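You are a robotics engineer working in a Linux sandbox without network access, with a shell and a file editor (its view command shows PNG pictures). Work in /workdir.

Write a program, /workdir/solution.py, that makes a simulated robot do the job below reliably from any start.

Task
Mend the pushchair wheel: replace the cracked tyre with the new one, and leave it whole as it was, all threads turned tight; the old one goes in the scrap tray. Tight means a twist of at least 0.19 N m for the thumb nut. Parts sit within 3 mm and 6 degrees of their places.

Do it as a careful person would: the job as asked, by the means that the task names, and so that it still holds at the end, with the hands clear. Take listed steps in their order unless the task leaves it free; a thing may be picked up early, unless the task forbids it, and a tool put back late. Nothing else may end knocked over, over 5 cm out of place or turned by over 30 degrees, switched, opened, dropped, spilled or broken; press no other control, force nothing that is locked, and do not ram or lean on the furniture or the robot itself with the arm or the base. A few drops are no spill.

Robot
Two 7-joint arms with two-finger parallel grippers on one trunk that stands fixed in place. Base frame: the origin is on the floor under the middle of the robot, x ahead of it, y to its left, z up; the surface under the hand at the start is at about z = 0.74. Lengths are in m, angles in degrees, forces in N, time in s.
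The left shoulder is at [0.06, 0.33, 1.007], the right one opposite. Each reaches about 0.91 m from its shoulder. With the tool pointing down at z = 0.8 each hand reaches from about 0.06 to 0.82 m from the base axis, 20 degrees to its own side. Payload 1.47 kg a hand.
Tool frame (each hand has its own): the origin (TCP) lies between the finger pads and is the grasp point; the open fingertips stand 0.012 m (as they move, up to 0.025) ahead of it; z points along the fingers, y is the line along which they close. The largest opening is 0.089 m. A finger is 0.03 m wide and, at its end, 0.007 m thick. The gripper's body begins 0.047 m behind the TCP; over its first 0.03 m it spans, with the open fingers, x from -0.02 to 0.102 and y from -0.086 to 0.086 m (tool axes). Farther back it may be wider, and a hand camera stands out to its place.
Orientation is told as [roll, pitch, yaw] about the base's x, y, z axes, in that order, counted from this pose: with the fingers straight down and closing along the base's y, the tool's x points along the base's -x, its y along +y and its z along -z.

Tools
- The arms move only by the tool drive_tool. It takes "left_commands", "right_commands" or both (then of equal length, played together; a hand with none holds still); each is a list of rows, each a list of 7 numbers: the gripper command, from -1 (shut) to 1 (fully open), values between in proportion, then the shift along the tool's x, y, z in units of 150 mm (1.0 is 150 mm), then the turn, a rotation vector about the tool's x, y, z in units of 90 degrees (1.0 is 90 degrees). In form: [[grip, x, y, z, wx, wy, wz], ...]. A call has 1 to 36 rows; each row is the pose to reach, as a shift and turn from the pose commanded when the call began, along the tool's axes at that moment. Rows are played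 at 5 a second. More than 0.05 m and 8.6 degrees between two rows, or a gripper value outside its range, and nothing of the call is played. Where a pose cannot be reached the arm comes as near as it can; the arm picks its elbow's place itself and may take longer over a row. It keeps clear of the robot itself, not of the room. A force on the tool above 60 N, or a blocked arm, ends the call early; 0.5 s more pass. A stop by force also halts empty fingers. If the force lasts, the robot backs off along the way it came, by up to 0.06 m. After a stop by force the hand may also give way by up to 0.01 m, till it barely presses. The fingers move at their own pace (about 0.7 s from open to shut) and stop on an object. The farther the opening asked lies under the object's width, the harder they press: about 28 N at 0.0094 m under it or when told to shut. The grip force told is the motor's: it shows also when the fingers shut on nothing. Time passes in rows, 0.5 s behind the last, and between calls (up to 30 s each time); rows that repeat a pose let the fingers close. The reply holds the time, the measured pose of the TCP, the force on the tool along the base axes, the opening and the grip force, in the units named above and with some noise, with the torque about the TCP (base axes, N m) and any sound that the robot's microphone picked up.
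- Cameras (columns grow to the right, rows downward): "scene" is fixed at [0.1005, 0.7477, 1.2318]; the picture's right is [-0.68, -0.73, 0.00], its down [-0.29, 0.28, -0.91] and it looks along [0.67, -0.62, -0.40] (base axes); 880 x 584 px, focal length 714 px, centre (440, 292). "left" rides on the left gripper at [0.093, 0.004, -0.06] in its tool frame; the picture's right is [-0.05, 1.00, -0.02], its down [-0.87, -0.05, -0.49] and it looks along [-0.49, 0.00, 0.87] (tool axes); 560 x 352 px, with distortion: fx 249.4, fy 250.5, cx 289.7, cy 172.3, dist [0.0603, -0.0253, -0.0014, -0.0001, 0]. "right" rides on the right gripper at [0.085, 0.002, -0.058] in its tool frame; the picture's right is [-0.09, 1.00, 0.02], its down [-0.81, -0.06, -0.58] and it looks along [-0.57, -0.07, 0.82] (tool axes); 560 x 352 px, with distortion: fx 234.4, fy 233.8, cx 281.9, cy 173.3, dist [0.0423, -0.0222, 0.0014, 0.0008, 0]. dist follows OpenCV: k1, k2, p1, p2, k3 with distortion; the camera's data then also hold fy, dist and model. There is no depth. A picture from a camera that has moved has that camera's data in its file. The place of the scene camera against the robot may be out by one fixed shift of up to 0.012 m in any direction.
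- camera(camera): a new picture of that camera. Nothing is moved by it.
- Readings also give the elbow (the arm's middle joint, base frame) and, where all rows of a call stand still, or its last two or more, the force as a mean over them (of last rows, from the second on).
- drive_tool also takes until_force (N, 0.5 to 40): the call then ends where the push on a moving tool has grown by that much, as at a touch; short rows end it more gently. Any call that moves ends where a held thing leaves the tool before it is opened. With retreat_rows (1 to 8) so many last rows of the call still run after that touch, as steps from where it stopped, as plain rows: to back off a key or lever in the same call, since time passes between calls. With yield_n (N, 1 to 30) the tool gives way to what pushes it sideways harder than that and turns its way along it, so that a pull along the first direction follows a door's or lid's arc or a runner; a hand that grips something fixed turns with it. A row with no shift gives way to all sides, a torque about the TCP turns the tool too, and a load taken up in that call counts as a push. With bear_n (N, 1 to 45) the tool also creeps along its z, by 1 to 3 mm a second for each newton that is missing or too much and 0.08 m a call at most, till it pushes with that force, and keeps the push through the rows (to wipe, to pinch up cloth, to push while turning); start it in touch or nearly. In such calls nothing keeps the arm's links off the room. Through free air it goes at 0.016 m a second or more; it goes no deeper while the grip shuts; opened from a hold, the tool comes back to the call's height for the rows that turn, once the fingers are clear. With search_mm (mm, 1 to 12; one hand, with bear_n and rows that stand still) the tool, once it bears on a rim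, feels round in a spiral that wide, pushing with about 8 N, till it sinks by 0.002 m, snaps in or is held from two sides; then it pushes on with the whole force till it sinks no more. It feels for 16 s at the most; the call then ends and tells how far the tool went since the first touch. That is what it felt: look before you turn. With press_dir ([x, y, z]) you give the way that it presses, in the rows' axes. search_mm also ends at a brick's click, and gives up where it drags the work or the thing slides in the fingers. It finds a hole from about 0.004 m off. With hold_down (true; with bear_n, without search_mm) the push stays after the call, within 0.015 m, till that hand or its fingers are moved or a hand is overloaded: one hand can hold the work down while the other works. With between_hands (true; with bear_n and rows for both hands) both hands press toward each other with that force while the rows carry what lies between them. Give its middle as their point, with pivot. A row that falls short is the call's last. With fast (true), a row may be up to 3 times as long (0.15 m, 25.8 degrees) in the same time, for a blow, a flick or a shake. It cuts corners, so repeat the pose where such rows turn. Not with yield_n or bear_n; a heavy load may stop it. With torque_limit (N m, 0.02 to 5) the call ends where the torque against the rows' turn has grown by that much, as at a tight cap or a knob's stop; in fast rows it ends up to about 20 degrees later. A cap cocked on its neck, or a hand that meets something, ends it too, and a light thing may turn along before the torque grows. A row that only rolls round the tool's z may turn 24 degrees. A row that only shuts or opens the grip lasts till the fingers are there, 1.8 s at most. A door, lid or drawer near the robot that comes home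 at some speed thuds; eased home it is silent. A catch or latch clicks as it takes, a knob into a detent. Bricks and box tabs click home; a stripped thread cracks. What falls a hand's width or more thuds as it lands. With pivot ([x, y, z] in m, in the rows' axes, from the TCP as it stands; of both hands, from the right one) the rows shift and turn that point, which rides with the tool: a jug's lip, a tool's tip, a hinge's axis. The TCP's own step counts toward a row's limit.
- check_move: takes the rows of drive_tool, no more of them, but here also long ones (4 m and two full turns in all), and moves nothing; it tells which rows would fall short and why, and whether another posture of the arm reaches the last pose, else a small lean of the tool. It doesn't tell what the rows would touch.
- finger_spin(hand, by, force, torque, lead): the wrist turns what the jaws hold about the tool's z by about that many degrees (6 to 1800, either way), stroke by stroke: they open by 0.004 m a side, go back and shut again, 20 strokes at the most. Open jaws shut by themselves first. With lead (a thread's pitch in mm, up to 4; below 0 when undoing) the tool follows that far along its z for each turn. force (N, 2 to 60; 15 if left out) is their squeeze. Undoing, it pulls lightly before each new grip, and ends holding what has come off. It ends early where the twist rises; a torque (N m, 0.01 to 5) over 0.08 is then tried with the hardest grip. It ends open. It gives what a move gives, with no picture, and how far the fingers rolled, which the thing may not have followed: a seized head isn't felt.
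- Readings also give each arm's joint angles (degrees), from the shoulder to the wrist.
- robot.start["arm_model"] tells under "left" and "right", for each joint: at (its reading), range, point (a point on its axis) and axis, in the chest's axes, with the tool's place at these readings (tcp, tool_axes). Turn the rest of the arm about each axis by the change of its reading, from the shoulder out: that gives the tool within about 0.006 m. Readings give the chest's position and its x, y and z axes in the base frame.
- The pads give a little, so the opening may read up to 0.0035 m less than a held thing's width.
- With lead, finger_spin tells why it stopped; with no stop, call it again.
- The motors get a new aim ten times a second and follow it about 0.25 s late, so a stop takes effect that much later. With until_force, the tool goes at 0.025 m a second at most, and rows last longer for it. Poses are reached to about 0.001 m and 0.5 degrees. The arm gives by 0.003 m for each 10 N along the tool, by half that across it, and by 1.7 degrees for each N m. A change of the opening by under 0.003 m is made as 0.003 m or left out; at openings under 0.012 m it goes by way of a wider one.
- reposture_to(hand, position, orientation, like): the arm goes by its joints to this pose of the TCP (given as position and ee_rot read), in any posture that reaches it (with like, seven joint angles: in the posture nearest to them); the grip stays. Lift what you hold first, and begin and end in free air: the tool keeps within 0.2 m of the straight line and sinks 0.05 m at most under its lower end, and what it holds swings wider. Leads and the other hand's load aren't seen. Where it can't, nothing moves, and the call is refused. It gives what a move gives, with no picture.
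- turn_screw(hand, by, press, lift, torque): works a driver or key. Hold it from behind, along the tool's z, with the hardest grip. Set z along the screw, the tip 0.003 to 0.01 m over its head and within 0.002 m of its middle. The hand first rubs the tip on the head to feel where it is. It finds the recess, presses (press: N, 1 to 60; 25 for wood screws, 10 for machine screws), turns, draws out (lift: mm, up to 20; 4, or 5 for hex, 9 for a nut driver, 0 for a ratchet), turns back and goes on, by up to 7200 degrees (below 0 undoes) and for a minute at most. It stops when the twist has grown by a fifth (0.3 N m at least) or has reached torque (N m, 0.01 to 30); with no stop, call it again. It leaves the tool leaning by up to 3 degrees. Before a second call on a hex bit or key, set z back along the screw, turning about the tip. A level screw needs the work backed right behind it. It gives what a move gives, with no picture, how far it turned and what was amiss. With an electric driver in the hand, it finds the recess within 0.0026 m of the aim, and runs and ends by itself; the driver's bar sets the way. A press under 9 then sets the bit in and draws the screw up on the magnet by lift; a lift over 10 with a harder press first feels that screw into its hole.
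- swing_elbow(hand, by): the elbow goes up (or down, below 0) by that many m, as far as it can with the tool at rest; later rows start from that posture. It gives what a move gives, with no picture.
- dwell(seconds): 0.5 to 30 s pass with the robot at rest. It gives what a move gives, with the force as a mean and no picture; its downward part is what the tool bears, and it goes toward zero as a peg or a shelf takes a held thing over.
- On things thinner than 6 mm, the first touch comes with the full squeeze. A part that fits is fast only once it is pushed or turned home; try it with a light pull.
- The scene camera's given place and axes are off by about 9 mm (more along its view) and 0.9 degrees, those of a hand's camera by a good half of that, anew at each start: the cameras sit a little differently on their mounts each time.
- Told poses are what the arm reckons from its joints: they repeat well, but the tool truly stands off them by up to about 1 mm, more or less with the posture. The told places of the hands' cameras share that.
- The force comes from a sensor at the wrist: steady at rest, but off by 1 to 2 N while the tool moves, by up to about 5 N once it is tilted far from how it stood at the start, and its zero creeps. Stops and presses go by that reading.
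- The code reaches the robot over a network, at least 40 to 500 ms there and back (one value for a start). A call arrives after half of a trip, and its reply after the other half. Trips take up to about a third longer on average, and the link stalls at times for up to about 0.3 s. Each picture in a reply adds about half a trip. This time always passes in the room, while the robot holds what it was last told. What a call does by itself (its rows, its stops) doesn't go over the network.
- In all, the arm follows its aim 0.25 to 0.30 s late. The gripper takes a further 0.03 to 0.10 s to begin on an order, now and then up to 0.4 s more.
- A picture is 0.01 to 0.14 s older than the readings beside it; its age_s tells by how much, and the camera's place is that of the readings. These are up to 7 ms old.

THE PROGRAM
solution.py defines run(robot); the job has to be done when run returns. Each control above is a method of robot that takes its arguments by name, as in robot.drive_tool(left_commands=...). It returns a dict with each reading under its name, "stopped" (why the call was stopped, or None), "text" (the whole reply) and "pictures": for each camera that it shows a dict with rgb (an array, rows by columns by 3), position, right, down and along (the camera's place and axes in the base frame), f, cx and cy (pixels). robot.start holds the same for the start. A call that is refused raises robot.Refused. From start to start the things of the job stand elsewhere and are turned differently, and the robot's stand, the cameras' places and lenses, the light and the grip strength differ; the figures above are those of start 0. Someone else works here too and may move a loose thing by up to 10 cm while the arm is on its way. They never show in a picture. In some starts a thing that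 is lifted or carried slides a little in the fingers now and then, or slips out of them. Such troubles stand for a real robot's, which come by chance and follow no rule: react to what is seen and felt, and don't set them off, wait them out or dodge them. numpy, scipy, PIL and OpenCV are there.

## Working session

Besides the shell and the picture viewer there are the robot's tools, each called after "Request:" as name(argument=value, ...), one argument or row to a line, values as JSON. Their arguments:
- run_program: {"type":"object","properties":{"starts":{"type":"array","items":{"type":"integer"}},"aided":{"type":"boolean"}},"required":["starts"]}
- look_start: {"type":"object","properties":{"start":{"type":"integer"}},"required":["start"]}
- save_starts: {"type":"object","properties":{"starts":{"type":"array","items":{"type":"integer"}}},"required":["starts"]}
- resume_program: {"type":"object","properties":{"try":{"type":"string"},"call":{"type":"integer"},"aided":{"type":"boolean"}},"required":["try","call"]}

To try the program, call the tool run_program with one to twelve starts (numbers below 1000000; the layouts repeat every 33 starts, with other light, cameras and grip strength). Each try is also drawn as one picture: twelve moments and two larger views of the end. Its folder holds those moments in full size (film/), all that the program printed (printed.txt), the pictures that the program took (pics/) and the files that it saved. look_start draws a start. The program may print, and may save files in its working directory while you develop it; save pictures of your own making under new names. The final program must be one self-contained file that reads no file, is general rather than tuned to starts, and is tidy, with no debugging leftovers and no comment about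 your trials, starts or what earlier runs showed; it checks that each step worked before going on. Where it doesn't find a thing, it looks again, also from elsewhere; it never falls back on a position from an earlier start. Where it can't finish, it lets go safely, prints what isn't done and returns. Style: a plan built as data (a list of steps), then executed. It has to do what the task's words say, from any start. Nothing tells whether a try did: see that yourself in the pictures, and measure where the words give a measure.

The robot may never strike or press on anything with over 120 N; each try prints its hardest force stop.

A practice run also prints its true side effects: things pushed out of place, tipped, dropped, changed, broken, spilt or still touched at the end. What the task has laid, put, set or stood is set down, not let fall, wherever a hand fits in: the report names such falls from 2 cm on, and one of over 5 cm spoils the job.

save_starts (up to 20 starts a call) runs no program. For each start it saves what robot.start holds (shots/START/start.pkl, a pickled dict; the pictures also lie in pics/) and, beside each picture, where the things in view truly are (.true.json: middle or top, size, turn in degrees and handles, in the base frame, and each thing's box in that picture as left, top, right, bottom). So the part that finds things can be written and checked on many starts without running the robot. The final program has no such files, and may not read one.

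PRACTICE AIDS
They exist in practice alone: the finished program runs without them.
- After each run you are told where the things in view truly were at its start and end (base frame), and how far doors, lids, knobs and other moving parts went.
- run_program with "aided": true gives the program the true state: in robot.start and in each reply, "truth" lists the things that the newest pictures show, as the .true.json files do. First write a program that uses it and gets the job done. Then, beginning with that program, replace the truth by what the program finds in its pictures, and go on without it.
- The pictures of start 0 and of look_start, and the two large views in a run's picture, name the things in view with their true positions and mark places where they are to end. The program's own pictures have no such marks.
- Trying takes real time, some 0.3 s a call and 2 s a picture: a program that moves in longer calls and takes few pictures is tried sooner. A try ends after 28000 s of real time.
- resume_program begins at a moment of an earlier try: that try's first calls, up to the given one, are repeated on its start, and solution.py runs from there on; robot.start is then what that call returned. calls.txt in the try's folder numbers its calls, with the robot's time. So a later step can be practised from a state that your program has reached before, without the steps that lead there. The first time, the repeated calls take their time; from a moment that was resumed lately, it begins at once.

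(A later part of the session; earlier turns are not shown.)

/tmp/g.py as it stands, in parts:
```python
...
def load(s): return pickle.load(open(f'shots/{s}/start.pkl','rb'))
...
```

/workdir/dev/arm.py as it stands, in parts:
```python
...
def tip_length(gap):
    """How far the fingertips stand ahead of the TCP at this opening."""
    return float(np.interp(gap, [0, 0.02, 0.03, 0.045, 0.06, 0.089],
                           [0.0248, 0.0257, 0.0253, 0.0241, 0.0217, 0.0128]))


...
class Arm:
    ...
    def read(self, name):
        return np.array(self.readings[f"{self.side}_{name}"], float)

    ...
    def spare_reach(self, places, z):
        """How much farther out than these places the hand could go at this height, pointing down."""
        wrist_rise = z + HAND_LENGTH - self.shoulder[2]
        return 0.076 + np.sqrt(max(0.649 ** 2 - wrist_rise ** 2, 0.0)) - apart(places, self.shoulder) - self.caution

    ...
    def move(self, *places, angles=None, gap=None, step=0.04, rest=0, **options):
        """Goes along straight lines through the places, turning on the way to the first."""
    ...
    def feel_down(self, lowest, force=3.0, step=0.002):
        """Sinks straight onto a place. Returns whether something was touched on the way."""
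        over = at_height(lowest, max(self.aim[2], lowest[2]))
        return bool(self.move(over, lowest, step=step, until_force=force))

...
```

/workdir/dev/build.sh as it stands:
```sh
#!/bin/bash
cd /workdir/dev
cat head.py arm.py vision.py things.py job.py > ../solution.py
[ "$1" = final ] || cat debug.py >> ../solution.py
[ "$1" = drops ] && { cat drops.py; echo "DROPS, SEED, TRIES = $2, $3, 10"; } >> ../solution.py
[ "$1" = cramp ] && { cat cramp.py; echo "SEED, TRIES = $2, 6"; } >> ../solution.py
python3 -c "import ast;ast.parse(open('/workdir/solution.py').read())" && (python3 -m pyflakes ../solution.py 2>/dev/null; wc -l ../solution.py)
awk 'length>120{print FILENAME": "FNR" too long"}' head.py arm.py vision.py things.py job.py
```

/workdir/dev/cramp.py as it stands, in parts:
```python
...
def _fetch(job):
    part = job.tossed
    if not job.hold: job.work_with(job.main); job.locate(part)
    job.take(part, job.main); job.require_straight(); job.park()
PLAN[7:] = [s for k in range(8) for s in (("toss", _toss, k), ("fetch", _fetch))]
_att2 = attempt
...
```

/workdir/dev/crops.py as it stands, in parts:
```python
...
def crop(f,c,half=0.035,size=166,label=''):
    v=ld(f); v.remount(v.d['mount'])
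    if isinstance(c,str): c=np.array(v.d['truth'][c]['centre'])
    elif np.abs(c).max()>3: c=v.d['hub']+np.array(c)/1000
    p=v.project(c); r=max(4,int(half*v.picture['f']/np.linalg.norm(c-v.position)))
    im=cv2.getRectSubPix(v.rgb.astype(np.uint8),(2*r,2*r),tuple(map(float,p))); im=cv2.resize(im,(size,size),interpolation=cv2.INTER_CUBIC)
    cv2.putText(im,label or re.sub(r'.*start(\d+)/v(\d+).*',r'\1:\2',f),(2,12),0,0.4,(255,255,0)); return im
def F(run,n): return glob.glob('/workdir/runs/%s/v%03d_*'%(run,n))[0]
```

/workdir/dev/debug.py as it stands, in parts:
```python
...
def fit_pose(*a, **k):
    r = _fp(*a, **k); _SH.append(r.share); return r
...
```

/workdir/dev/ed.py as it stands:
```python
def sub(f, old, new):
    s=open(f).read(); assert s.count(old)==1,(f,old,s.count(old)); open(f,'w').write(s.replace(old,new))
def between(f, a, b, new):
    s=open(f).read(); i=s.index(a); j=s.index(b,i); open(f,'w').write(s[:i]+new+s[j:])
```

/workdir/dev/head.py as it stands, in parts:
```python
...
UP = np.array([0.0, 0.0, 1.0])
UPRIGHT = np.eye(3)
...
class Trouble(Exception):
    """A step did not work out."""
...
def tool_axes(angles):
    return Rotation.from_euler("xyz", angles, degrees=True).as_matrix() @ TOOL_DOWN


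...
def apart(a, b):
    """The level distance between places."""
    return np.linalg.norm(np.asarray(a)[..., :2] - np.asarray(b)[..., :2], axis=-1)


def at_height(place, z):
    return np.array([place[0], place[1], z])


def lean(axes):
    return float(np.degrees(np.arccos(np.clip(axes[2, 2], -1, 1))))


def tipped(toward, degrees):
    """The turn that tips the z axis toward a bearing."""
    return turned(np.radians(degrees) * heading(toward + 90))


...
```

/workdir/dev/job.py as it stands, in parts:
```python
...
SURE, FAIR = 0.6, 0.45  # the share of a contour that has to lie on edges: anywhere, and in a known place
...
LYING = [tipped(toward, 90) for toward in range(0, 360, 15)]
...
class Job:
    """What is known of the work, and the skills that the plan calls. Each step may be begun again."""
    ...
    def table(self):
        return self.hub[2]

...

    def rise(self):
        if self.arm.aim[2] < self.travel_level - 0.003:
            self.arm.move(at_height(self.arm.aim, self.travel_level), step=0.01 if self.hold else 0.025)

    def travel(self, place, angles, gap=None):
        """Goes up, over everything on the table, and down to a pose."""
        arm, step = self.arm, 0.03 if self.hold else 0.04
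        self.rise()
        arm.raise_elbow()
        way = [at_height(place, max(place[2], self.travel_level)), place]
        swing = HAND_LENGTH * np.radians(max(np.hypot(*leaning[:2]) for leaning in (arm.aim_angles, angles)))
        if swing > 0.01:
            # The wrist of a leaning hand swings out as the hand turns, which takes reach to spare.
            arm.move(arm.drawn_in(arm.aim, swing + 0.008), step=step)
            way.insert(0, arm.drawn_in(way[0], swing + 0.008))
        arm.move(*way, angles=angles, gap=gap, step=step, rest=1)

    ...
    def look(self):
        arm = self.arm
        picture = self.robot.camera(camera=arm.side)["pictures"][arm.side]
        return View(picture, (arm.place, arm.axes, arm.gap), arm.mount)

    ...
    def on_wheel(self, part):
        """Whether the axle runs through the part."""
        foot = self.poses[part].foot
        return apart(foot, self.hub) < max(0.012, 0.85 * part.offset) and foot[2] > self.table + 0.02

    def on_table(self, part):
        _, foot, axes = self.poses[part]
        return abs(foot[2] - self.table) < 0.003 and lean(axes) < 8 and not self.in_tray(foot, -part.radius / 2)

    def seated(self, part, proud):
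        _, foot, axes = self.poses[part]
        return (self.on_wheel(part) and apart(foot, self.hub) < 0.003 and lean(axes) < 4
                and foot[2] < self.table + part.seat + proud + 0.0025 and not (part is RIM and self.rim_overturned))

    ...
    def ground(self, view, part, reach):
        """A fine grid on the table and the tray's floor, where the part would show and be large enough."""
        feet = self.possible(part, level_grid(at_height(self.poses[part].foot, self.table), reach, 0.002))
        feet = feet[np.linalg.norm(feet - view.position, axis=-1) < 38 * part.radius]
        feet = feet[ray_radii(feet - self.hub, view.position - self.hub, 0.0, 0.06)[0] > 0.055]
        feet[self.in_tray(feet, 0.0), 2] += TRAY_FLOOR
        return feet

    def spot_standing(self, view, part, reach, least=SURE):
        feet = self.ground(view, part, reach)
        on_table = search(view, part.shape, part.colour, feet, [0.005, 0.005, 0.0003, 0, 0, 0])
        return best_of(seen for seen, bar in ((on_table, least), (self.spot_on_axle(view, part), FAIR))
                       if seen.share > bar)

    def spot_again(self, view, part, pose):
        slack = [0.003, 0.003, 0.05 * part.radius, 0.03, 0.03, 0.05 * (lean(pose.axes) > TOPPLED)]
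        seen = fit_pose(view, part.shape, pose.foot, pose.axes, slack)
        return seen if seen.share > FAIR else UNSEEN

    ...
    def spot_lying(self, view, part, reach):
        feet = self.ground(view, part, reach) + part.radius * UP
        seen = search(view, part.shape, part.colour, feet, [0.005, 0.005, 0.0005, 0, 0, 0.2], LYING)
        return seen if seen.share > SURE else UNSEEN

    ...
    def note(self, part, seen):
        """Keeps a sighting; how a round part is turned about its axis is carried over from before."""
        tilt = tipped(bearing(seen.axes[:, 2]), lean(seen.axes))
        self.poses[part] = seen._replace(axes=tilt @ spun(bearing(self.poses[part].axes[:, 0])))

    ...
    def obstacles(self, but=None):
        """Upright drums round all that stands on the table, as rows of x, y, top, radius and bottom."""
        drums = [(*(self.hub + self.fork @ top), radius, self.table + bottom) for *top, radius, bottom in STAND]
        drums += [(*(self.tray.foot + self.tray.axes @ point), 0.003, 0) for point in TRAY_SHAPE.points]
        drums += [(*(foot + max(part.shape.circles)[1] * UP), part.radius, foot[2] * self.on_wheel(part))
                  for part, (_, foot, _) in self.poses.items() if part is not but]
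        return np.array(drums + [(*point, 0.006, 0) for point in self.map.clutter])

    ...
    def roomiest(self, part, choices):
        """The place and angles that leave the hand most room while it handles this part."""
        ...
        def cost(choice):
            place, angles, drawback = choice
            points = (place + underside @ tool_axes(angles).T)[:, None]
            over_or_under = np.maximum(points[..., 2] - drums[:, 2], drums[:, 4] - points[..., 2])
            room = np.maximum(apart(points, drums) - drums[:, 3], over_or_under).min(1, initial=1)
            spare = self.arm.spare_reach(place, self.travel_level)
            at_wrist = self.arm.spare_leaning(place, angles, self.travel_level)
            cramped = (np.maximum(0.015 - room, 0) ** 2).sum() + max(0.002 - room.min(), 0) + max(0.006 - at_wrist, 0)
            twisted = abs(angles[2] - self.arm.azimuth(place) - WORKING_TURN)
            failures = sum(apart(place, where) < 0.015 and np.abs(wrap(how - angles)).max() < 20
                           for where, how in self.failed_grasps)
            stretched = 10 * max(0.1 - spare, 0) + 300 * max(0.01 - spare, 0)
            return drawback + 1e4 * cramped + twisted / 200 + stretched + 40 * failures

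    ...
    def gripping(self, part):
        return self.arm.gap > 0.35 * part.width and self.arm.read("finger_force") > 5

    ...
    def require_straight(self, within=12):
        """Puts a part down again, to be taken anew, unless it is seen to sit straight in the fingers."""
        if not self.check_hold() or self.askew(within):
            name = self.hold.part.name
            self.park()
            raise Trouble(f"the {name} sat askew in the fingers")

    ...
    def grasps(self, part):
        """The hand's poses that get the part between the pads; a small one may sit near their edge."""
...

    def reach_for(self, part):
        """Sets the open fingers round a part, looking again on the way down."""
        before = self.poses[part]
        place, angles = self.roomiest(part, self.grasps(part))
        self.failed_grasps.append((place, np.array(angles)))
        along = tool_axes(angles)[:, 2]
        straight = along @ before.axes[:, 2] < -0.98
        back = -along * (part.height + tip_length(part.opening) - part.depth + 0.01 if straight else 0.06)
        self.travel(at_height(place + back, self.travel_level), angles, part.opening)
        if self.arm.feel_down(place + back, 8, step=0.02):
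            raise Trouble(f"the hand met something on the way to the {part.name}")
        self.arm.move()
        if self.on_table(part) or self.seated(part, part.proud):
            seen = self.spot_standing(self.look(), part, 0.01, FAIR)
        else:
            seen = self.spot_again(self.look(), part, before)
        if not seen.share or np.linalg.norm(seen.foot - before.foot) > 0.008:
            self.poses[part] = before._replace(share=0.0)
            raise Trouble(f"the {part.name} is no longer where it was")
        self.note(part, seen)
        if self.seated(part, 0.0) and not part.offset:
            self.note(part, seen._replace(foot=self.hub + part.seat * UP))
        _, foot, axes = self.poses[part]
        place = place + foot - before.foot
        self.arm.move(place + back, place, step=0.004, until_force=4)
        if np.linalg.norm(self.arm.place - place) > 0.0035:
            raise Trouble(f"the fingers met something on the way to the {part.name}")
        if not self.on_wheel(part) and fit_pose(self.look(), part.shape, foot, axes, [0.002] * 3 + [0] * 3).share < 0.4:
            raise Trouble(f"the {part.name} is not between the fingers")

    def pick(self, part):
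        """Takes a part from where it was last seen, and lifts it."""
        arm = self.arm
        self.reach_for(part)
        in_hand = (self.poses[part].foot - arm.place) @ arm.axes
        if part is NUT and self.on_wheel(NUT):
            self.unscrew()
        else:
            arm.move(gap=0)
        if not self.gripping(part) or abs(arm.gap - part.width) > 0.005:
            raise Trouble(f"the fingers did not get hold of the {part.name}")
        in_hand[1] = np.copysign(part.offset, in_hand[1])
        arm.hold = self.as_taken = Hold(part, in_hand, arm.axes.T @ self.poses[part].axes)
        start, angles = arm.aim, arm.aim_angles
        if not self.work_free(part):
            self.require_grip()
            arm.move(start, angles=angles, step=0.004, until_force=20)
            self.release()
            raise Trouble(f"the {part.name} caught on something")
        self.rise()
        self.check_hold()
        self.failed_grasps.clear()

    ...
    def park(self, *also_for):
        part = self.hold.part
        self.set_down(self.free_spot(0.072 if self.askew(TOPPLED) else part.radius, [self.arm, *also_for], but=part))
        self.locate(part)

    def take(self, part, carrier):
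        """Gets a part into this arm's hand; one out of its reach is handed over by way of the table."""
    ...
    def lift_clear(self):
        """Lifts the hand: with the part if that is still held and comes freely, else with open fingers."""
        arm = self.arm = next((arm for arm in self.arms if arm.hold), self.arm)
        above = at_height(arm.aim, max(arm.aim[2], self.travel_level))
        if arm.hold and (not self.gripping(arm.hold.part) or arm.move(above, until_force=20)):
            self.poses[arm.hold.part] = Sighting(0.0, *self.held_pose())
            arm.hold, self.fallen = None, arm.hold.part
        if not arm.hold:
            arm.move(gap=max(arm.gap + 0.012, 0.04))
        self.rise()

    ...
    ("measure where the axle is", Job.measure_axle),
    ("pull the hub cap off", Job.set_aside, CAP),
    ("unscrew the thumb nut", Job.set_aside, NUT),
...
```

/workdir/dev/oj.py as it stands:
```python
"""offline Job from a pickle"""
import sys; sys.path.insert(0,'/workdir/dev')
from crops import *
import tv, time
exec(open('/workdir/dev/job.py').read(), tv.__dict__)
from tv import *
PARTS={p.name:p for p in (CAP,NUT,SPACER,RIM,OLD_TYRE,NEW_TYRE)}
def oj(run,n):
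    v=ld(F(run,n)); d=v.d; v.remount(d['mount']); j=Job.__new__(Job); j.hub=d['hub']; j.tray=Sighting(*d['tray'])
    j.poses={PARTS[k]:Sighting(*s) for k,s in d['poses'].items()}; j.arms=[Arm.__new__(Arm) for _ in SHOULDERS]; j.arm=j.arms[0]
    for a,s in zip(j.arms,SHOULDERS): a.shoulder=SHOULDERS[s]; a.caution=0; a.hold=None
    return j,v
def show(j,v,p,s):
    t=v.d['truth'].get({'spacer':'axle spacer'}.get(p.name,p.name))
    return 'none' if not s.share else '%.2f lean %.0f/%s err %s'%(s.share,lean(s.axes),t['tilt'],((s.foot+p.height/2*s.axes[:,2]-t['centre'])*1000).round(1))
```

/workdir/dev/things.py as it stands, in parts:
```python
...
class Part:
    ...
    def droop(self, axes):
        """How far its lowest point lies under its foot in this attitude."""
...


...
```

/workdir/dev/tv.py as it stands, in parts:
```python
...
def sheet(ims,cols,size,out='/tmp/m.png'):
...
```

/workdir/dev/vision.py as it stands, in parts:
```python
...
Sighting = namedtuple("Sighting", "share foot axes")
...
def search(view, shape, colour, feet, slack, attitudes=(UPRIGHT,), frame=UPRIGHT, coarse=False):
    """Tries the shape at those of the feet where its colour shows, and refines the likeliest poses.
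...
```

```bash
cd /workdir/dev && python3 - <<'E'
from ed import *
open('head.py','a').write('''

def room_at(points, drums):
    """How far points lie from the nearest of some upright drums, given as rows of x, y, top, radius and bottom."""
    over_or_under = np.maximum(points[:, 2:] - drums[:, 2], drums[:, 4] - points[:, 2:])
    return np.maximum(apart(points[:, None], drums) - drums[:, 3], over_or_under).min(1, initial=1)
''')
sub('job.py','"""Upright drums round all that stands on the table, as rows of x, y, top, radius and bottom."""','"""Upright drums round all that stands on the table."""')
between('job.py',"            points = (place + underside @ tool_axes(angles).T)[:, None]","            spare = self.arm.spare_reach(place, self.travel_level)","            room = room_at(place + underside @ tool_axes(angles).T, drums)\n")
between('job.py','    def reach_for(self, part):','    def pick(self, part):','''    def hidden(self, part, view):
        """Whether a part beside the wheel lies behind something, seen from there."""
        sight = np.linspace(self.poses[part].foot + part.height * UP, view.position, 40)
        return not self.on_wheel(part) and room_at(sight, self.obstacles(but=part)).min() < 0.008

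    def reach_for(self, part):
        """Sets the open fingers round a part, looking again on the way down."""
        arm, before = self.arm, self.poses[part]
        place, angles = self.roomiest(part, self.grasps(part))
        self.failed_grasps.append((place, np.array(angles)))
        along = tool_axes(angles)[:, 2]
        straight = along @ before.axes[:, 2] < -0.98
        back = -along * (part.height + tip_length(part.opening) - part.depth + 0.01 if straight else 0.06)
        self.travel(at_height(place + back, self.travel_level), angles, part.opening)
        if arm.feel_down(place + back, 8, step=0.02):
            raise Trouble(f"the hand met something on the way to the {part.name}")
        arm.move()
        self.look_closely(part)
        _, foot, axes = self.poses[part]
        place = place + foot - before.foot
        arm.move(place + back, place, step=0.004, until_force=4)
        there = np.linalg.norm(arm.place - place) < 0.0035
        if there and not self.on_wheel(part):
            view = self.look()
            there = fit_pose(view, part.shape, foot, axes, [0.002] * 3 + [0] * 3).share > 0.4 or self.hidden(part, view)
        if not there:
            arm.move(place + back, step=0.01)
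            raise Trouble(f"the fingers did not get round the {part.name}")

    def look_closely(self, part):
        """Makes sure that a part is still in its place, and refines that."""
        view, before = self.look(), self.poses[part]
        if self.on_table(part) or self.seated(part, part.proud):
            seen = self.spot_standing(view, part, 0.01, FAIR)
        else:
            seen = self.spot_again(view, part, before)
        if seen.share and np.linalg.norm(seen.foot - before.foot) < 0.008:
            self.note(part, seen)
        elif not self.hidden(part, view):
            self.poses[part] = before._replace(share=0.0)
            raise Trouble(f"the {part.name} is no longer where it was")
        if self.seated(part, 0.0) and not part.offset:
            self.note(part, seen._replace(foot=self.hub + part.seat * UP))

''')
sub('job.py','''        """Whether a part beside the wheel lies behind something, seen from there."""
        sight = np.linspace(self.poses[part].foot + part.height * UP, view.position, 40)
        return not self.on_wheel(part) and room_at(sight, self.obstacles(but=part)).min() < 0.008''','''        """Whether a small part that is off the axle lies behind something in this view."""
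        sight = np.linspace(self.poses[part].foot + part.height * UP, view.position, 40)
        return not (part.large or self.on_wheel(part)) and room_at(sight, self.obstacles(but=part)).min() < 0.008''')
sub('job.py',"        if not self.gripping(part) or abs(arm.gap - part.width) > 0.005:","        if not self.gripping(part) or abs(arm.gap - part.width) > 0.005 or arm.gap > 2 * part.radius + 0.0007:")
sub('job.py','''    ("pull the hub cap off",''','''    ("measure where the scrap tray is", Job.locate_tray),
    ("pull the hub cap off",''')
E
grep -n "def work_free" -A18 job.py | tail -6; grep -n "def lift_clear" -A12 job.py | head -3
```

```text
527-            outward = (part.radius + 0.09 - apart(foot, self.hub)) * heading(bearing(foot - self.hub))
528-            way = [arm.aim + 0.005 * UP, arm.aim + 0.005 * UP + outward]
529-        return not way or not arm.move(*way, angles=angles, step=0.0015, until_force=8)
530-
531-    def follow_nut(self):
532-        """Sets the open fingers level with the nut, wherever it stands on its thread."""
832:    def lift_clear(self):
833-        """Lifts the hand: with the part if that is still held and comes freely, else with open fingers."""
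834-        arm = self.arm = next((arm for arm in self.arms if arm.hold), self.arm)
```

```bash
cd /workdir/dev && python3 - <<'E'
from ed import *
between('job.py','    def rise(self):','    def travel(','''    def rise(self):
        """Lifts the hand over everything on the table. Empty fingers first back out the way they point."""
        arm = self.arm
        if arm.aim[2] < self.table + 0.06 and not self.hold and np.hypot(*arm.aim_angles[:2]) > 5:
            arm.move(arm.aim - 0.06 * arm.axes[:, 2], step=0.01)
        if arm.aim[2] < self.travel_level - 0.003:
            arm.move(at_height(arm.aim, self.travel_level), step=0.01 if self.hold else 0.025)

''')
between('job.py','        there = np.linalg.norm(arm.place - place) < 0.0035','    def look_closely(','''        if np.linalg.norm(arm.place - place) > 0.0035:
            raise Trouble(f"the fingers met something on the way to the {part.name}")
        if not self.on_wheel(part):
            view = self.look()
            seen = fit_pose(view, part.shape, foot, axes, [0.002] * 3 + [0] * 3)
            if seen.share < 0.4 and not self.hidden(part, view):
                raise Trouble(f"the {part.name} is not between the fingers")

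''')
sub('job.py',"        if not arm.hold:\n            arm.move(gap=max(arm.gap + 0.012, 0.04))","        if not arm.hold and arm.grip == -1:\n            arm.move(gap=max(arm.gap + 0.012, 0.04))")
s=open('cramp.py').read()
s=s.replace("PLAN[7:] = [s for k in range(8)","PLAN[12:] = [s for k in range(8)")
s=s.replace("job.take(part, job.main); job.require_straight(); job.park()","job.take(part, job.main); job.park()\n    if not job.on_table(part): raise Trouble('again')")
open('cramp.py','w').write(s)
E
sed -i 's/SEED, TRIES = $2, 6/SEED, TRIES = $2, 8/' build.sh; ./build.sh cramp 2
```

```text
1658 ../solution.py
```

Request:
run_program(
  starts=[46,47,48,49,50,51,52,53,54,55],
  aided=true,
)

```text
start 46: the program ran to its end; ended at 2259 s after 797 calls; force stops 0; side effects: none; picture: runs/036_start46/film.png
truly, at the start (base frame, m): new tyre middle [0.498, 0.35, 0.762], turned 165.0 degrees; outer rim middle [0.662, 0.171, 0.823], turned -83.0 degrees; hub cap middle [0.662, 0.171, 0.86], turned -83.0 degrees; cracked tyre middle [0.662, 0.171, 0.806], turned -83.0 degrees; scrap top [0.734, -0.083, 0.751], turned -100.0 degrees
truly, at the end (base frame, m): new tyre middle [0.662, 0.171, 0.806], turned -161.0 degrees; outer rim middle [0.662, 0.171, 0.823], turned -83.0 degrees; axle spacer middle [0.635, 0.329, 0.752], turned -63.0 degrees; thumb nut middle [0.776, 0.389, 0.762], turned -89.0 degrees; hub cap middle [0.505, 0.139, 0.765], turned -42.0 degrees; cracked tyre middle [0.737, -0.082, 0.766], turned 82.0 degrees; scrap top [0.735, -0.083, 0.751], turned -100.0 degrees
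Not done: toss; fetch; toss; fetch; toss; fetch; toss; fetch; toss; fetch; toss; fetch; toss; fetch

start 47: the program ran to its end; ended at 953 s after 405 calls; force stops 0; side effects: none; picture: runs/036_start47/film.png
truly, at the start (base frame, m): inner rim middle [0.644, 0.162, 0.798], turned -81.0 degrees; new tyre middle [0.555, 0.37, 0.764], turned -75.0 degrees; outer rim middle [0.644, 0.162, 0.825], turned -81.0 degrees; hub cap middle [0.644, 0.162, 0.862], turned -81.0 degrees; cracked tyre middle [0.644, 0.162, 0.808], turned -81.0 degrees; scrap top [0.629, -0.108, 0.753], turned -70.0 degrees; scrap tray middle [0.629, -0.108, 0.763], turned -70.0 degrees
truly, at the end (base frame, m): inner rim middle [0.644, 0.161, 0.798], turned -81.0 degrees; new tyre middle [0.644, 0.162, 0.808], turned -45.0 degrees; outer rim middle [0.644, 0.162, 0.825], turned -81.0 degrees; axle spacer middle [0.61, -0.04, 0.758], turned 122.0 degrees; thumb nut middle [0.485, 0.186, 0.756], turned 1.0 degrees; hub cap middle [0.537, 0.044, 0.767], turned 85.0 degrees; cracked tyre middle [0.637, -0.118, 0.768], turned -42.0 degrees; scrap top [0.634, -0.115, 0.753], turned -71.0 degrees
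Not done: fetch; toss; fetch; toss; fetch; toss; fetch; toss; fetch; toss; fetch

start 48: the program ran to its end; ended at 917 s after 368 calls; force stops 0; side effects: none; picture: runs/036_start48/film.png
truly, at the start (base frame, m): new tyre middle [0.592, 0.326, 0.762], turned -85.0 degrees; outer rim middle [0.644, 0.146, 0.823], turned -85.0 degrees; hub cap middle [0.644, 0.146, 0.86], turned -85.0 degrees; cracked tyre middle [0.644, 0.146, 0.806], turned -85.0 degrees; scrap top [0.636, -0.054, 0.751], turned -111.0 degrees
truly, at the end (base frame, m): new tyre middle [0.643, 0.147, 0.806], turned -51.0 degrees; outer rim middle [0.644, 0.147, 0.823], turned -83.0 degrees; axle spacer middle [0.673, 0.058, 0.752], turned 133.0 degrees; thumb nut middle [0.497, 0.207, 0.754], turned -89.0 degrees; hub cap middle [0.486, 0.117, 0.765], turned -44.0 degrees; cracked tyre middle [0.641, -0.059, 0.766], turned -74.0 degrees; scrap top [0.641, -0.056, 0.751], turned -111.0 degrees
Not done: fetch; toss; fetch; toss; fetch; toss; fetch; toss; fetch; toss; fetch; toss; fetch; toss; fetch

start 49: the program ran to its end; ended at 947 s after 409 calls; force stops 0; side effects: none; picture: runs/036_start49/film.png
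truly, at the start (base frame, m): new tyre middle [0.655, -0.006, 0.751], turned -115.0 degrees; outer rim middle [0.625, 0.243, 0.812], turned -81.0 degrees; hub cap middle [0.625, 0.243, 0.849], turned -81.0 degrees; cracked tyre middle [0.625, 0.243, 0.795], turned -81.0 degrees; scrap top [0.603, 0.462, 0.74], turned -85.0 degrees; scrap tray middle [0.603, 0.462, 0.75], turned -85.0 degrees
truly, at the end (base frame, m): new tyre middle [0.625, 0.243, 0.795], turned -87.0 degrees; outer rim middle [0.625, 0.243, 0.812], turned -81.0 degrees; axle spacer middle [0.529, 0.41, 0.745], turned -163.0 degrees; thumb nut middle [0.577, 0.091, 0.743], turned 99.0 degrees; hub cap middle [0.466, 0.231, 0.755], turned -56.0 degrees; cracked tyre middle [0.621, 0.442, 0.755], turned 11.0 degrees; scrap top [0.62, 0.442, 0.74], turned -96.0 degrees
Not done: fetch; toss; fetch; toss; fetch; toss; fetch; toss; fetch; toss; fetch

start 50: the program ran to its end; ended at 1144 s after 476 calls; force stops 0; side effects: none; picture: runs/036_start50/film.png
truly, at the start (base frame, m): new tyre middle [0.637, 0.371, 0.76], turned -25.0 degrees; outer rim middle [0.635, 0.159, 0.821], turned -92.0 degrees; hub cap middle [0.635, 0.159, 0.858], turned -92.0 degrees; cracked tyre middle [0.635, 0.159, 0.804], turned -92.0 degrees; scrap top [0.649, -0.067, 0.749], turned -73.0 degrees
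truly, at the end (base frame, m): new tyre middle [0.634, 0.159, 0.804], turned -46.0 degrees; outer rim middle [0.634, 0.159, 0.821], turned -94.0 degrees; axle spacer middle [0.664, 0.017, 0.754], turned 41.0 degrees; thumb nut middle [0.44, 0.086, 0.752], turned 41.0 degrees; hub cap middle [0.491, 0.227, 0.764], turned -89.0 degrees; cracked tyre middle [0.653, -0.075, 0.764], turned -49.0 degrees; scrap top [0.653, -0.075, 0.749], turned -73.0 degrees
Not done: fetch; toss; fetch; toss; fetch; toss; fetch; toss; fetch; toss; fetch

start 51: the program ran to its end; ended at 1492 s after 656 calls; force stops 0; side effects: none; picture: runs/036_start51/film.png
truly, at the start (base frame, m): new tyre middle [0.57, 0.314, 0.755], turned 42.0 degrees; outer rim middle [0.618, 0.084, 0.816], turned -89.0 degrees; hub cap middle [0.618, 0.084, 0.853], turned -89.0 degrees; cracked tyre middle [0.618, 0.084, 0.799], turned -89.0 degrees; scrap top [0.635, -0.138, 0.744], turned -89.0 degrees
truly, at the end (base frame, m): new tyre middle [0.618, 0.083, 0.799], turned 66.0 degrees; outer rim middle [0.618, 0.084, 0.816], turned -91.0 degrees; axle spacer middle [0.574, -0.156, 0.749], turned -179.0 degrees; thumb nut middle [0.468, 0.138, 0.747], turned -7.0 degrees; hub cap middle [0.638, 0.264, 0.758], turned -95.0 degrees; cracked tyre middle [0.657, -0.146, 0.759], turned -33.0 degrees; scrap top [0.656, -0.145, 0.744], turned -89.0 degrees
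Not done: fetch; toss; fetch

start 52: the program ran to its end; ended at 2066 s after 864 calls; force stops 0; side effects: none; picture: runs/036_start52/film.png
truly, at the start (base frame, m): inner rim middle [0.659, 0.158, 0.785], turned -77.0 degrees; new tyre middle [0.631, 0.311, 0.751], turned -100.0 degrees; outer rim middle [0.659, 0.158, 0.812], turned -77.0 degrees; hub cap middle [0.659, 0.158, 0.849], turned -77.0 degrees; cracked tyre middle [0.659, 0.158, 0.795], turned -77.0 degrees; scrap top [0.681, -0.083, 0.74], turned -64.0 degrees
truly, at the end (base frame, m): inner rim middle [0.658, 0.158, 0.785], turned -78.0 degrees; new tyre middle [0.658, 0.159, 0.795], turned -116.0 degrees; outer rim middle [0.659, 0.158, 0.812], turned -78.0 degrees; axle spacer middle [0.548, 0.274, 0.741], turned -10.0 degrees; thumb nut middle [0.428, -0.018, 0.743], turned 57.0 degrees; hub cap middle [0.733, 0.214, 0.766], turned 161.0 degrees; cracked tyre middle [0.682, -0.082, 0.755], turned 25.0 degrees; scrap top [0.681, -0.083, 0.74], turned -64.0 degrees
Not done: fetch; toss; fetch; toss; fetch; toss; fetch; toss; fetch

start 53: the program ran to its end; ended at 1358 s after 589 calls; force stops 0; side effects: none; picture: runs/036_start53/film.png
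truly, at the start (base frame, m): new tyre middle [0.702, 0.378, 0.756], turned -63.0 degrees; outer rim middle [0.695, 0.116, 0.817], turned -94.0 degrees; hub cap middle [0.695, 0.116, 0.854], turned -94.0 degrees; cracked tyre middle [0.695, 0.116, 0.8], turned -94.0 degrees; scrap top [0.661, -0.085, 0.745], turned -90.0 degrees; scrap tray middle [0.661, -0.085, 0.755], turned -90.0 degrees
truly, at the end (base frame, m): 
Not done: fetch; toss; fetch; toss; fetch

start 54: the program ran to its end; ended at 1611 s after 726 calls; force stops 0; side effects: none; picture: runs/036_start54/film.png
truly, at the start (base frame, m): new tyre middle [0.503, -0.362, 0.752], turned 87.0 degrees; outer rim middle [0.609, -0.168, 0.813], turned -90.0 degrees; hub cap middle [0.609, -0.168, 0.85], turned -90.0 degrees; cracked tyre middle [0.609, -0.168, 0.796], turned -90.0 degrees; scrap top [0.558, 0.098, 0.741], turned -90.0 degrees; scrap tray middle [0.558, 0.098, 0.751], turned -90.0 degrees
truly, at the end (base frame, m): new tyre middle [0.609, -0.168, 0.796], turned 141.0 degrees; outer rim middle [0.609, -0.168, 0.813], turned -85.0 degrees; axle spacer middle [0.524, 0.187, 0.746], turned -95.0 degrees; thumb nut middle [0.578, -0.324, 0.744], turned -93.0 degrees; hub cap middle [0.428, -0.135, 0.755], turned -3.0 degrees; cracked tyre middle [0.561, 0.1, 0.756], turned -6.0 degrees; scrap top [0.557, 0.104, 0.741], turned -90.0 degrees
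Not done: fetch; toss; fetch

start 55: the program ran to its end; ended at 1116 s after 417 calls; force stops 0; side effects: none; picture: runs/036_start55/film.png
truly, at the start (base frame, m): new tyre middle [0.524, 0.265, 0.764], turned -76.0 degrees; outer rim middle [0.651, 0.073, 0.825], turned -85.0 degrees; hub cap middle [0.651, 0.073, 0.862], turned -85.0 degrees; cracked tyre middle [0.651, 0.073, 0.808], turned -85.0 degrees; scrap top [0.613, -0.151, 0.753], turned -129.0 degrees; scrap tray middle [0.613, -0.151, 0.763], turned -129.0 degrees
truly, at the end (base frame, m): new tyre middle [0.651, 0.072, 0.808], turned -36.0 degrees; outer rim middle [0.651, 0.072, 0.825], turned -85.0 degrees; axle spacer middle [0.548, -0.117, 0.758], turned 45.0 degrees; thumb nut middle [0.504, 0.012, 0.756], turned 177.0 degrees; hub cap middle [0.494, 0.104, 0.767], turned -59.0 degrees; cracked tyre middle [0.622, -0.16, 0.768], turned 7.0 degrees; scrap top [0.622, -0.16, 0.753], turned -129.0 degrees
Not done: fetch; toss; fetch; toss; fetch; toss; fetch; toss; fetch; toss; fetch
```

```bash
cd /workdir/dev && python3 dr.py 036 | sed 's/fingers met something on way to/Fmet/g; s/hand met something on way to/Hmet/g; s/is no longer where it was/gone/g; s/sat askew in fingers/askew/g; s/fingers did not get hold of/nohold/g' | cut -c1-170 | sed 's/  */ /g'
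```

```text
-- 46
 spacer r92 v90 [-59 -71 5] tilt 0 8x thumb nut is no longer where it wa
-- 47
 spacer r90 v68 [ 33 -85 5] tilt 0 
 thumb nut r92 v83 [-158 22 165] tilt 0 
 spacer r199 v95 [ -40 -194 9] tilt 0 2x Fmet; 1x Hmet; 5x Fmet
-- 48
 spacer r92 v68 [ 30 -88 6] tilt 0 8x Hmet
-- 49
 spacer r87 v64 [-62 62 5] tilt 0 
 thumb nut r97 v76 [-34 -87 7] tilt 0 
 spacer r192 v88 [-103 164 9] tilt 0 1x nohold; 2x Hmet; 1x nohold; 2x Fmet; 1x Hmet; 1x Fmet
-- 50
 spacer r92 v67 [-51 79 5] tilt 0 
 thumb nut r89 v79 [ 66 -97 14] tilt 90 4x Fmet
 spacer r142 v99 [ 25 -141 9] tilt 0 8x Fmet
-- 51
 spacer r89 v68 [36 83 5] tilt 0 
 thumb nut r93 v80 [45 87 7] tilt 0 
 spacer r108 v92 [ 4 -107 5] tilt 0 
 hub cap r94 v104 [-290 -181 20] tilt 90 
 spacer r88 v145 [ 75 102 5] tilt 180 
 thumb nut r91 v157 [-141 -76 165] tilt 0 
 spacer r241 v169 [ -66 -231 9] tilt 0 8x Fmet
-- 52
 spacer r93 v65 [-89 -28 5] tilt 0 1x left : : held thing left tool; com; 1x thumb nut is no longer where it wa; 1x left : : held thing left tool; com
 thumb nut r88 v89 [-45 -88 14] tilt 90 1x again
 spacer r173 v111 [ -72 -155 5] tilt 0 
 hub cap r96 v123 [74 59 30] tilt 0 1x is not to be seen; 2x caught on something; 1x is not between fingers; 2x gone; 1x Fmet; 1x is not between fingers
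-- 53
 spacer r87 v65 [-77 48 6] tilt 0 
 thumb nut r97 v77 [-79 -55 8] tilt 0 
 spacer r276 v89 [-150 -232 6] tilt 0 
 hub cap r96 v101 [-101 1 19] tilt 0 
 spacer r86 v113 [-176 -47 163] tilt 0 
 thumb nut r93 v125 [-76 142 166] tilt 0 8x Hmet
-- 54
 spacer r84 v65 [-84 20 5] tilt 0 1x has slipped out of fingers
 thumb nut r95 v84 [-91 -51 7] tilt 0 1x right : : held thing left tool; co
 spacer r149 v101 [20 93 10] tilt 90 1x again
 hub cap r95 v125 [133 129 20] tilt 90 1x right : : held thing left tool; co; 1x again
 spacer r92 v154 [-160 -107 162] tilt 180 
 thumb nut r93 v166 [-35 -86 7] tilt 0 
 spacer r359 v178 [-85 349 9] tilt 180 8x Fmet
-- 55
 spacer r86 v66 [-86 -17 5] tilt 0 
 thumb nut r91 v78 [-39 93 7] tilt 0 
 spacer r215 v90 [-113 -181 9] tilt 0 8x Fmet
```

```bash
cd /workdir/dev && cat > ld <<'E'
#!/bin/bash
n=$(grep -n "DROP" /workdir/runs/$1/log.txt | tail -1 | cut -d: -f1); tail -n +$n /workdir/runs/$1/log.txt | sed 's/  */ /g' | grep -E "$2" | cut -c1-${4:-120} | sed "s/\['.*//" | head -$3
E
chmod +x ld; ./ld 036_start48 "roomiest|feel True" 12; echo; ./ld 036_start53 "roomiest|feel True|spot_.* True" 10; echo; ./ld 036_start46 "thumb nut" 400 130 | grep -v "spot_standing.*False\|spot_lying.*False\|spot_on_rim.*False" | head -16
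```

```text
[ 644] roomiest spacer [ 33.7 -95.1 27.5] [ 0. 0. -209.7]
[ 657] feel True rel [1.2 0. 7.8] h 52.4 F [-0.1 0.1 1.2] gap 39.7
[ 691] roomiest spacer [ 29.6 -80.7 27.5] [ -0. 0. -250.6]
[ 702] feel True rel [ 0.3 -1.2 49.6] h 94.2 F [ 0.6 -2.5 1.9] gap 39.7
[ 722] roomiest spacer [ 29.8 -96.6 27.5] [ 0. 0. -239.4]
[ 734] feel True rel [0.6 0. 8. ] h 52.6 F [ 0.3 -0.3 1.3] gap 39.7
[ 776] roomiest spacer [ 26.9 -80.9 27.5] [ 0. 0. -230.5]
[ 788] feel True rel [ 0.7 -0.4 7.9] h 52.4 F [ 0.3 -1.2 0.9] gap 39.7
[ 808] roomiest spacer [ 24.4 -82. 27.5] [ 0. 0. -210.3]
[ 818] feel True rel [ 0.7 -2.5 46.9] h 91.5 F [ 1.8 -3. 1.4] gap 39.7
[ 837] roomiest spacer [ 35.7 -93.1 27.5] [ 0. 0. -189.9]
[ 847] feel True rel [0.4 0.4 7.8] h 52.4 F [ 0.7 -0.4 1.5] gap 39.7

[1073] v128 spot_standing thumb nut True 0.75 [ 33.7 -65.3 0. ] lean 0.0 err [ 109.7 -207.3 -158.7] tilt 0 yaw 97.0 
[1090] v131 spot_again thumb nut True 0.82 [ 33.6 -65.1 -0.1] lean 0.8 err [ 109.6 -207.2 -158.8] tilt 0 yaw 97.0 
[1090] roomiest thumb nut [ 32.1 -72.1 26.8] [ -7. 4. -239.5]
[1101] feel True rel [ 0.3 0.3 53.4] h 101.2 F [0.6 0.3 0.3] gap 44.9
[1125] v135 spot_standing thumb nut True 0.71 [ 33.6 -65.3 0. ] lean 0.0 err [ 109.6 -207.4 -158.7] tilt 0 yaw 97.0 
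[1125] roomiest thumb nut [ 32.1 -72.2 26.8] [ -7. 4. -239.5]
[1136] feel True rel [ 1. -0.2 53.5] h 101.3 F [0.2 0.3 0.1] gap 44.9
[1160] v139 spot_standing thumb nut True 0.66 [ 33.8 -65.3 0. ] lean 0.0 err [ 109.8 -207.4 -158.7] tilt 0 yaw 97.0 
[1160] roomiest thumb nut [ 34.9 -71.4 26.8] [ -5.2 6.2 -219.6]
[1170] feel True rel [ 0.7 -0.9 43.3] h 91.0 F [0.9 0.3 1.2] gap 44.9

[1045] v099 spot_standing thumb nut True 0.65 [112.2 217.1 -0. ] lean 0.0 err [-1.3 -1. -7.8] tilt 49 yaw -89.0 
[1045] roomiest thumb nut [102.1 214.9 26.9] [ -1.2 -6.7 -349.9]
[1069] TROUBLE the thumb nut is no longer where it was 
[1089] v101 spot_on_rim thumb nut True 0.71 [ 7.8 -34.8 93. ] lean 87.3 err [-106.3 -259.9 78.6] tilt 49 yaw -89.0 
[1093] v102 spot_again thumb nut False 0.00 true [113.5 218.1 14.8] tilt 49 
[1099] v103 spot_again thumb nut False 0.00 true [113.5 218.1 14.8] tilt 49 
[1104] v104 spot_again thumb nut False 0.00 true [113.5 218.1 14.8] tilt 49 
[1108] v105 spot_again thumb nut False 0.00 true [113.5 218.1 14.8] tilt 49 
[1119] v106 spot_standing thumb nut True 0.67 [112. 216.7 -0. ] lean 0.0 err [-1.5 -1.4 -7.8] tilt 49 yaw -89.0 
[1123] v107 spot_again thumb nut True 0.48 [114.9 215. 0.1] lean 0.9 err [ 1.5 -3.1 -7.7] tilt 49 yaw -89.0 
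[1128] v108 spot_again thumb nut False 0.00 true [113.5 218.1 14.8] tilt 49 
[1132] v109 spot_again thumb nut True 0.48 [112.8 216.6 0. ] lean 0.4 err [-0.8 -1.5 -7.7] tilt 49 yaw -89.0 
[1154] v113 spot_standing thumb nut True 0.84 [112.1 217.9 0. ] lean 0.0 err [-1.4 -0.2 -7.7] tilt 49 yaw -89.0 
[1166] v114 spot_again thumb nut True 0.63 [112.4 217.4 0.1] lean 0.3 err [-1.1 -0.7 -7.7] tilt 49 yaw -89.0 
[1166] roomiest thumb nut [103.7 215.7 31. ] [ 0. 20. -169.9]
[1185] TROUBLE the thumb nut is no longer where it was 
```

```bash
cd /workdir/dev && cat > land.py <<'E'
import sys,glob,re,pickle,numpy as np,collections
C=collections.Counter(); starts=0
for d in sorted(glob.glob('/workdir/runs/0[1-3]*_*')):
    try: L=open(d+'/log.txt').read().split('\n')
    except OSError: continue
    run=int(d.split('/')[-1][:3]); starts+=1
    idx=[i for i,l in enumerate(L) if ('] DROP' in l and run<35) or ('TROUBLE' in l and ('left the tool' in l or 'slipped' in l))]
    for i,k in zip(idx,idx[1:]+[len(L)]):
        first=next((q for q in L[i:] if 'spot_' in q),'')
        name=next((x for x in ('cracked tyre','new tyre','outer rim','hub cap','thumb nut','spacer') if x in first),None)
        if not name: continue
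        kind='nat' if 'TROUBLE' in L[i] else 'drop'
        phase='fit' if 'fit' in next(l for l in L[i::-1] if '==' in l) else 'strip'
        t=None
        for n in sorted({int(m.group(1)) for l in L[i:k] for m in [re.search(r'\] v(\d+) spot',l)] if m and name in l})[:25]:
            f=glob.glob(d+'/v%03d_*'%n)
            if not f: continue
            p=pickle.load(open(f[0],'rb')); key={'spacer':'axle spacer'}.get(name,name)
            if key in p.get('now',[]): t=p['truth'][key]; break
        if name in ('cracked tyre','new tyre','outer rim'): C[kind,name]+=1; continue
        if t is None: C[kind,'unseen']+=1; continue
        c=np.array(t['centre']); tr=p['truth']['scrap']; a=np.radians(tr['yaw']); q=c[:2]-tr['top'][:2]
        w=max(abs(q@[np.cos(a),np.sin(a)]),abs(q@[-np.sin(a),np.cos(a)]))-0.1; r=np.linalg.norm(c[:2]-p['hub'][:2]); z=c[2]-p['hub'][2]
        where='on wheel' if z>0.06 else 'in tray' if w<0 else 'corner' if w<0.035 and r<0.115 else 'by tray' if w<0.025 else 'far side' if r<0.11 and c[0]>p['hub'][0]+.02 else 'near wheel' if r<0.1 else 'leaflet' if c[0]>p['hub'][0]+.1 else 'free'
        C[kind,where]+=1
        if where in ('in tray','corner','leaflet'): print(d[-11:],kind,phase,name,where,((c-p['hub'])*1000).round(),t['tilt'])
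print(starts,sorted(C.items()))
E
python3 land.py
```

```text
033_start40 drop strip spacer corner [-67. -65.   6.] 0
036_start46 nat strip thumb nut leaflet [113. 218.  15.] 49
148 [(('drop', 'by tray'), 1), (('drop', 'corner'), 1), (('drop', 'cracked tyre'), 35), (('drop', 'far side'), 1), (('drop', 'free'), 65), (('drop', 'near wheel'), 16), (('drop', 'new tyre'), 31), (('drop', 'on wheel'), 9), (('drop', 'outer rim'), 63), (('drop', 'unseen'), 12), (('nat', 'cracked tyre'), 2), (('nat', 'free'), 36), (('nat', 'leaflet'), 1), (('nat', 'near wheel'), 1), (('nat', 'on wheel'), 8), (('nat', 'outer rim'), 9)]
```

```bash
cd /workdir/dev && grep -n -m1 -A12 "left the tool" /workdir/runs/036_start46/log.txt | cut -c1-150 | sed 's/  */ /g' | grep -v False; python3 - <<'E'
from oj import *
ims=[]
for n in (99,100,106,107,108,109,113,114,115,116):
    try: ims.append(crop(F('036_start46',n),'thumb nut',half=0.06,size=200))
    except Exception as e: print(e)
sheet(ims,5,200,'/tmp/a.png')
E
```

```text
48:[ 503] drive_tool [] ['heard: thud', 'stopped in row 7 (left hand): the held thing left the tool; the commanded pose is now the measured one'] p [-
49-[ 503] TROUBLE the left arm did not arrive: stopped in row 7 (left hand): the held thing left the tool; the commanded pose is now the measured one 
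50-[ 503] == lift the hand clear
51-[ 504] == sort the arms out
52-[ 505] swing
53-[ 507] == unscrew the thumb nut
54-[ 509] v024 spot_standing thumb nut True 0.61 [113.6 217.5 0. ] lean 0.0 err [ 0.1 -0.6 -7.7] tilt 49 yaw -89.0 
55-[ 512] v025 spot_again thumb nut True 0.57 [112.6 217.6 -0. ] lean 0.2 err [-0.9 -0.5 -7.8] tilt 49 yaw -89.0 
56-[ 516] v026 spot_again thumb nut True 0.47 [114.8 215.5 0.1] lean 0.6 err [ 1.3 -2.6 -7.7] tilt 49 yaw -89.0 
58-[ 526] v028 spot_again thumb nut True 0.46 [112.9 216.3 -0. ] lean 0.5 err [-0.6 -1.7 -7.8] tilt 49 yaw -89.0 
```

View /tmp/a.png

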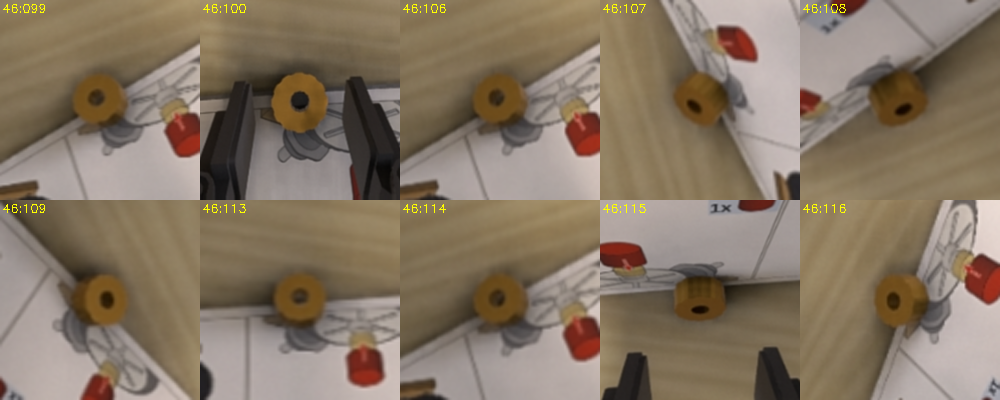

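```bash
cd /workdir/dev && cat > e8.py <<'E'
from oj import *
import random
from multiprocessing import Pool
ATT=LYING+[tipped(t,48) for t in range(0,360,20)]
def prop(j,v,part,mid,reach):
    j.poses[part]=Sighting(0,mid,UPRIGHT); feet=j.ground(v,part,reach)
    return search(v,part.shape,part.colour,[feet+part.droop(a)*UP for a in ATT],[0.005,0.005,0.001,0.03,0.03,0.2],ATT)
def one(a):
    run,n,name=a; j,v=oj(run,n); p=PARTS[name]; key={'spacer':'axle spacer'}.get(name,name)
    if key not in v.d['now']: return
    t=v.d['truth'][key]; c=np.array(t['centre'])
    if c[2]>j.table+.04: return
    j.poses[p]=Sighting(0,c,UPRIGHT); s=j.spot_standing(v,p,0.03); l=j.spot_lying(v,p,0.03); q=prop(j,v,p,c,0.03)
    return run,n,name,t['tilt'],s.share,l.share,q.share,q.share and lean(q.axes),q.share and np.linalg.norm(q.foot+p.height/2*q.axes[:,2]-c)*1000
if __name__=='__main__':
    A=[('036_start46',n,'thumb nut') for n in (24,25,26,99,100,106,107,108,109,113,114,115,116)]
    B=[]
    for d in glob.glob('/workdir/runs/03[56]_*'):
        for l in open(d+'/log.txt'):
            m=re.search(r'v(\d+) spot_(standing|lying) (hub cap|thumb nut|spacer) True',l)
            if m: B.append((d.split('/')[-1],int(m[1]),m[3],m[2]))
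    random.seed(1); random.shuffle(B)
    with Pool(8) as P:
        for r in P.map(one,A): r and print(r[1],np.round(r[3:],2))
        R=[r for r in P.map(one,[b[:3] for b in B if b[3]=='lying']+[b[:3] for b in B if b[3]!='lying'][:300]) if r]
    up=[r for r in R if r[3]<5 or r[3]>175]; print(len(up),'upright; tilted better:',[(r[2][:3],round(r[4],2),round(r[6],2)) for r in up if r[6]>r[4]])
    print('lying',[(r[2][:3],round(r[5],2),round(r[6],2),round(r[7]),round(r[8],1)) for r in R if 80<r[3]<100])
E
time python3 e8.py
```

```text
24 [49.    0.    0.    0.94 48.5   1.27]
25 [49.    0.62  0.    0.93 48.34  1.38]
26 [49.    0.    0.    0.89 48.69  1.38]
99 [49.    0.66  0.    0.97 48.24  1.02]
100 [49.    0.    0.    0.91 48.87  0.84]
106 [49.    0.66  0.    0.97 48.36  0.82]
107 [49.    0.    0.    0.94 48.49  1.23]
108 [49.    0.    0.    0.95 48.87  1.11]
109 [49.    0.    0.    0.93 48.69  0.85]
113 [49.    0.85  0.    0.92 48.12  1.12]
114 [49.    0.64  0.    0.93 48.48  1.3 ]
115 [49.    0.    0.    0.93 49.25  0.94]
116 [49.    0.    0.    0.95 48.37  1.07]
219 upright; tilted better: [('hub', 0.0, 0.62), ('hub', 0.0, 0.62), ('hub', 0.0, 0.66), ('hub', 0.0, 0.66), ('hub', 0.62, 0.68), ('hub', 0.0, 0.67), ('spa', 0.0, 0.56), ('spa', 0.78, 0.82), ('spa', 0.9, 0.94), ('spa', 0.84, 0.87), ('spa', 0.9, 0.91), ('hub', 0.0, 0.59), ('spa', 0.68, 0.69), ('spa', 0.77, 0.79), ('thu', 0.0, 0.42), ('thu', 0.0, 0.39), ('spa', 0.79, 0.81), ('spa', 0.91, 0.93), ('spa', 0.61, 0.69), ('spa', 0.0, 0.57), ('spa', 0.8, 0.81), ('spa', 0.91, 0.93)]
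lying [('thu', 0.87, 0.88, 91, np.float64(0.3)), ('spa', 0.61, 0.54, 48, np.float64(7.7)), ('spa', 0.78, 0.74, 90, np.float64(1.2)), ('thu', 0.89, 0.9, 91, np.float64(0.8)), ('thu', 0.88, 0.87, 91, np.float64(0.7)), ('hub', 0.82, 0.92, 88, np.float64(1.1)), ('hub', 0.62, 0.57, 48, np.float64(6.3)), ('hub', 0.81, 0.84, 89, np.float64(0.6)), ('spa', 0.71, 0.48, 48, np.float64(4.0)), ('hub', 0.0, 0.0, 0, 0.0), ('thu', 0.87, 0.83, 90, np.float64(0.8)), ('thu', 0.78, 0.78, 91, np.float64(0.9)), ('hub', 0.98, 0.99, 89, np.float64(0.9)), ('spa', 0.82, 0.53, 49, np.float64(0.8)), ('hub', 0.83, 0.95, 88, np.float64(1.2)), ('hub', 0.91, 0.89, 91, np.float64(4.7)), ('spa', 0.0, 0.43, 48, np.float64(3.7)), ('spa', 0.76, 0.78, 90, np.float64(0.8)), ('spa', 0.0, 0.54, 48, np.float64(4.1)), ('hub', 0.68, 0.59, 48, np.float64(8.0)), ('hub', 0.95, 0.93, 91, np.float64(4.8)), ('spa', 0.73, 0.75, 90, np.float64(1.0)), ('hub', 0.76, 0.8, 92, np.float64(3.0)), ('thu', 0.84, 0.87, 91, np.float64(0.3)), ('hub', 0.63, 0.58, 48, np.float64(7.7)), ('hub', 0.87, 0.94, 89, np.float64(1.7)), ('spa', 0.0, 0.52, 48, np.float64(2.4)), ('hub', 0.8, 0.82, 89, np.float64(0.8)), ('hub', 0.79, 0.85, 92, np.float64(3.2)), ('spa', 0.76, 0.75, 90, np.float64(0.8)), ('hub', 0.79, 0.86, 88, np.float64(2.2)), ('hub', 0.79, 0.51, 48, np.float64(6.2)), ('thu', 0.61, 0.6, 90, np.float64(1.0)), ('hub', 0.87, 0.88, 91, np.float64(3.2)), ('hub', 0.74, 0.84, 91, np.float64(5.3)), ('hub', 0.82, 0.87, 89, np.float64(1.6)), ('thu', 0.75, 0.75, 91, np.float64(0.8)), ('hub', 0.8, 0.55, 48, np.float64(6.6)), ('spa', 0.79, 0.51, 48, np.float64(2.4)), ('spa', 0.78, 0.74, 90, np.float64(1.0)), ('hub', 0.74, 0.56, 49, np.float64(5.7)), ('spa', 0.0, 0.5, 48, np.float64(3.0)), ('spa', 0.0, 0.47, 48, np.float64(2.7)), ('hub', 0.83,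 0.81, 89, np.float64(1.9)), ('spa', 0.0, 0.51, 48, np.float64(3.0)), ('hub', 0.85, 0.94, 89, np.float64(1.9)), ('hub', 0.98, 0.98, 90, np.float64(1.3)), ('spa', 0.78, 0.77, 90, np.float64(0.9)), ('hub', 0.0, 0.54, 90, np.float64(6.6)), ('hub', 0.0, 0.55, 48, np.float64(6.4)), ('hub', 0.81, 0.76, 48, np.float64(10.3))]
real	0m51.507s
user	1m39.717s
sys	0m2.088s
```

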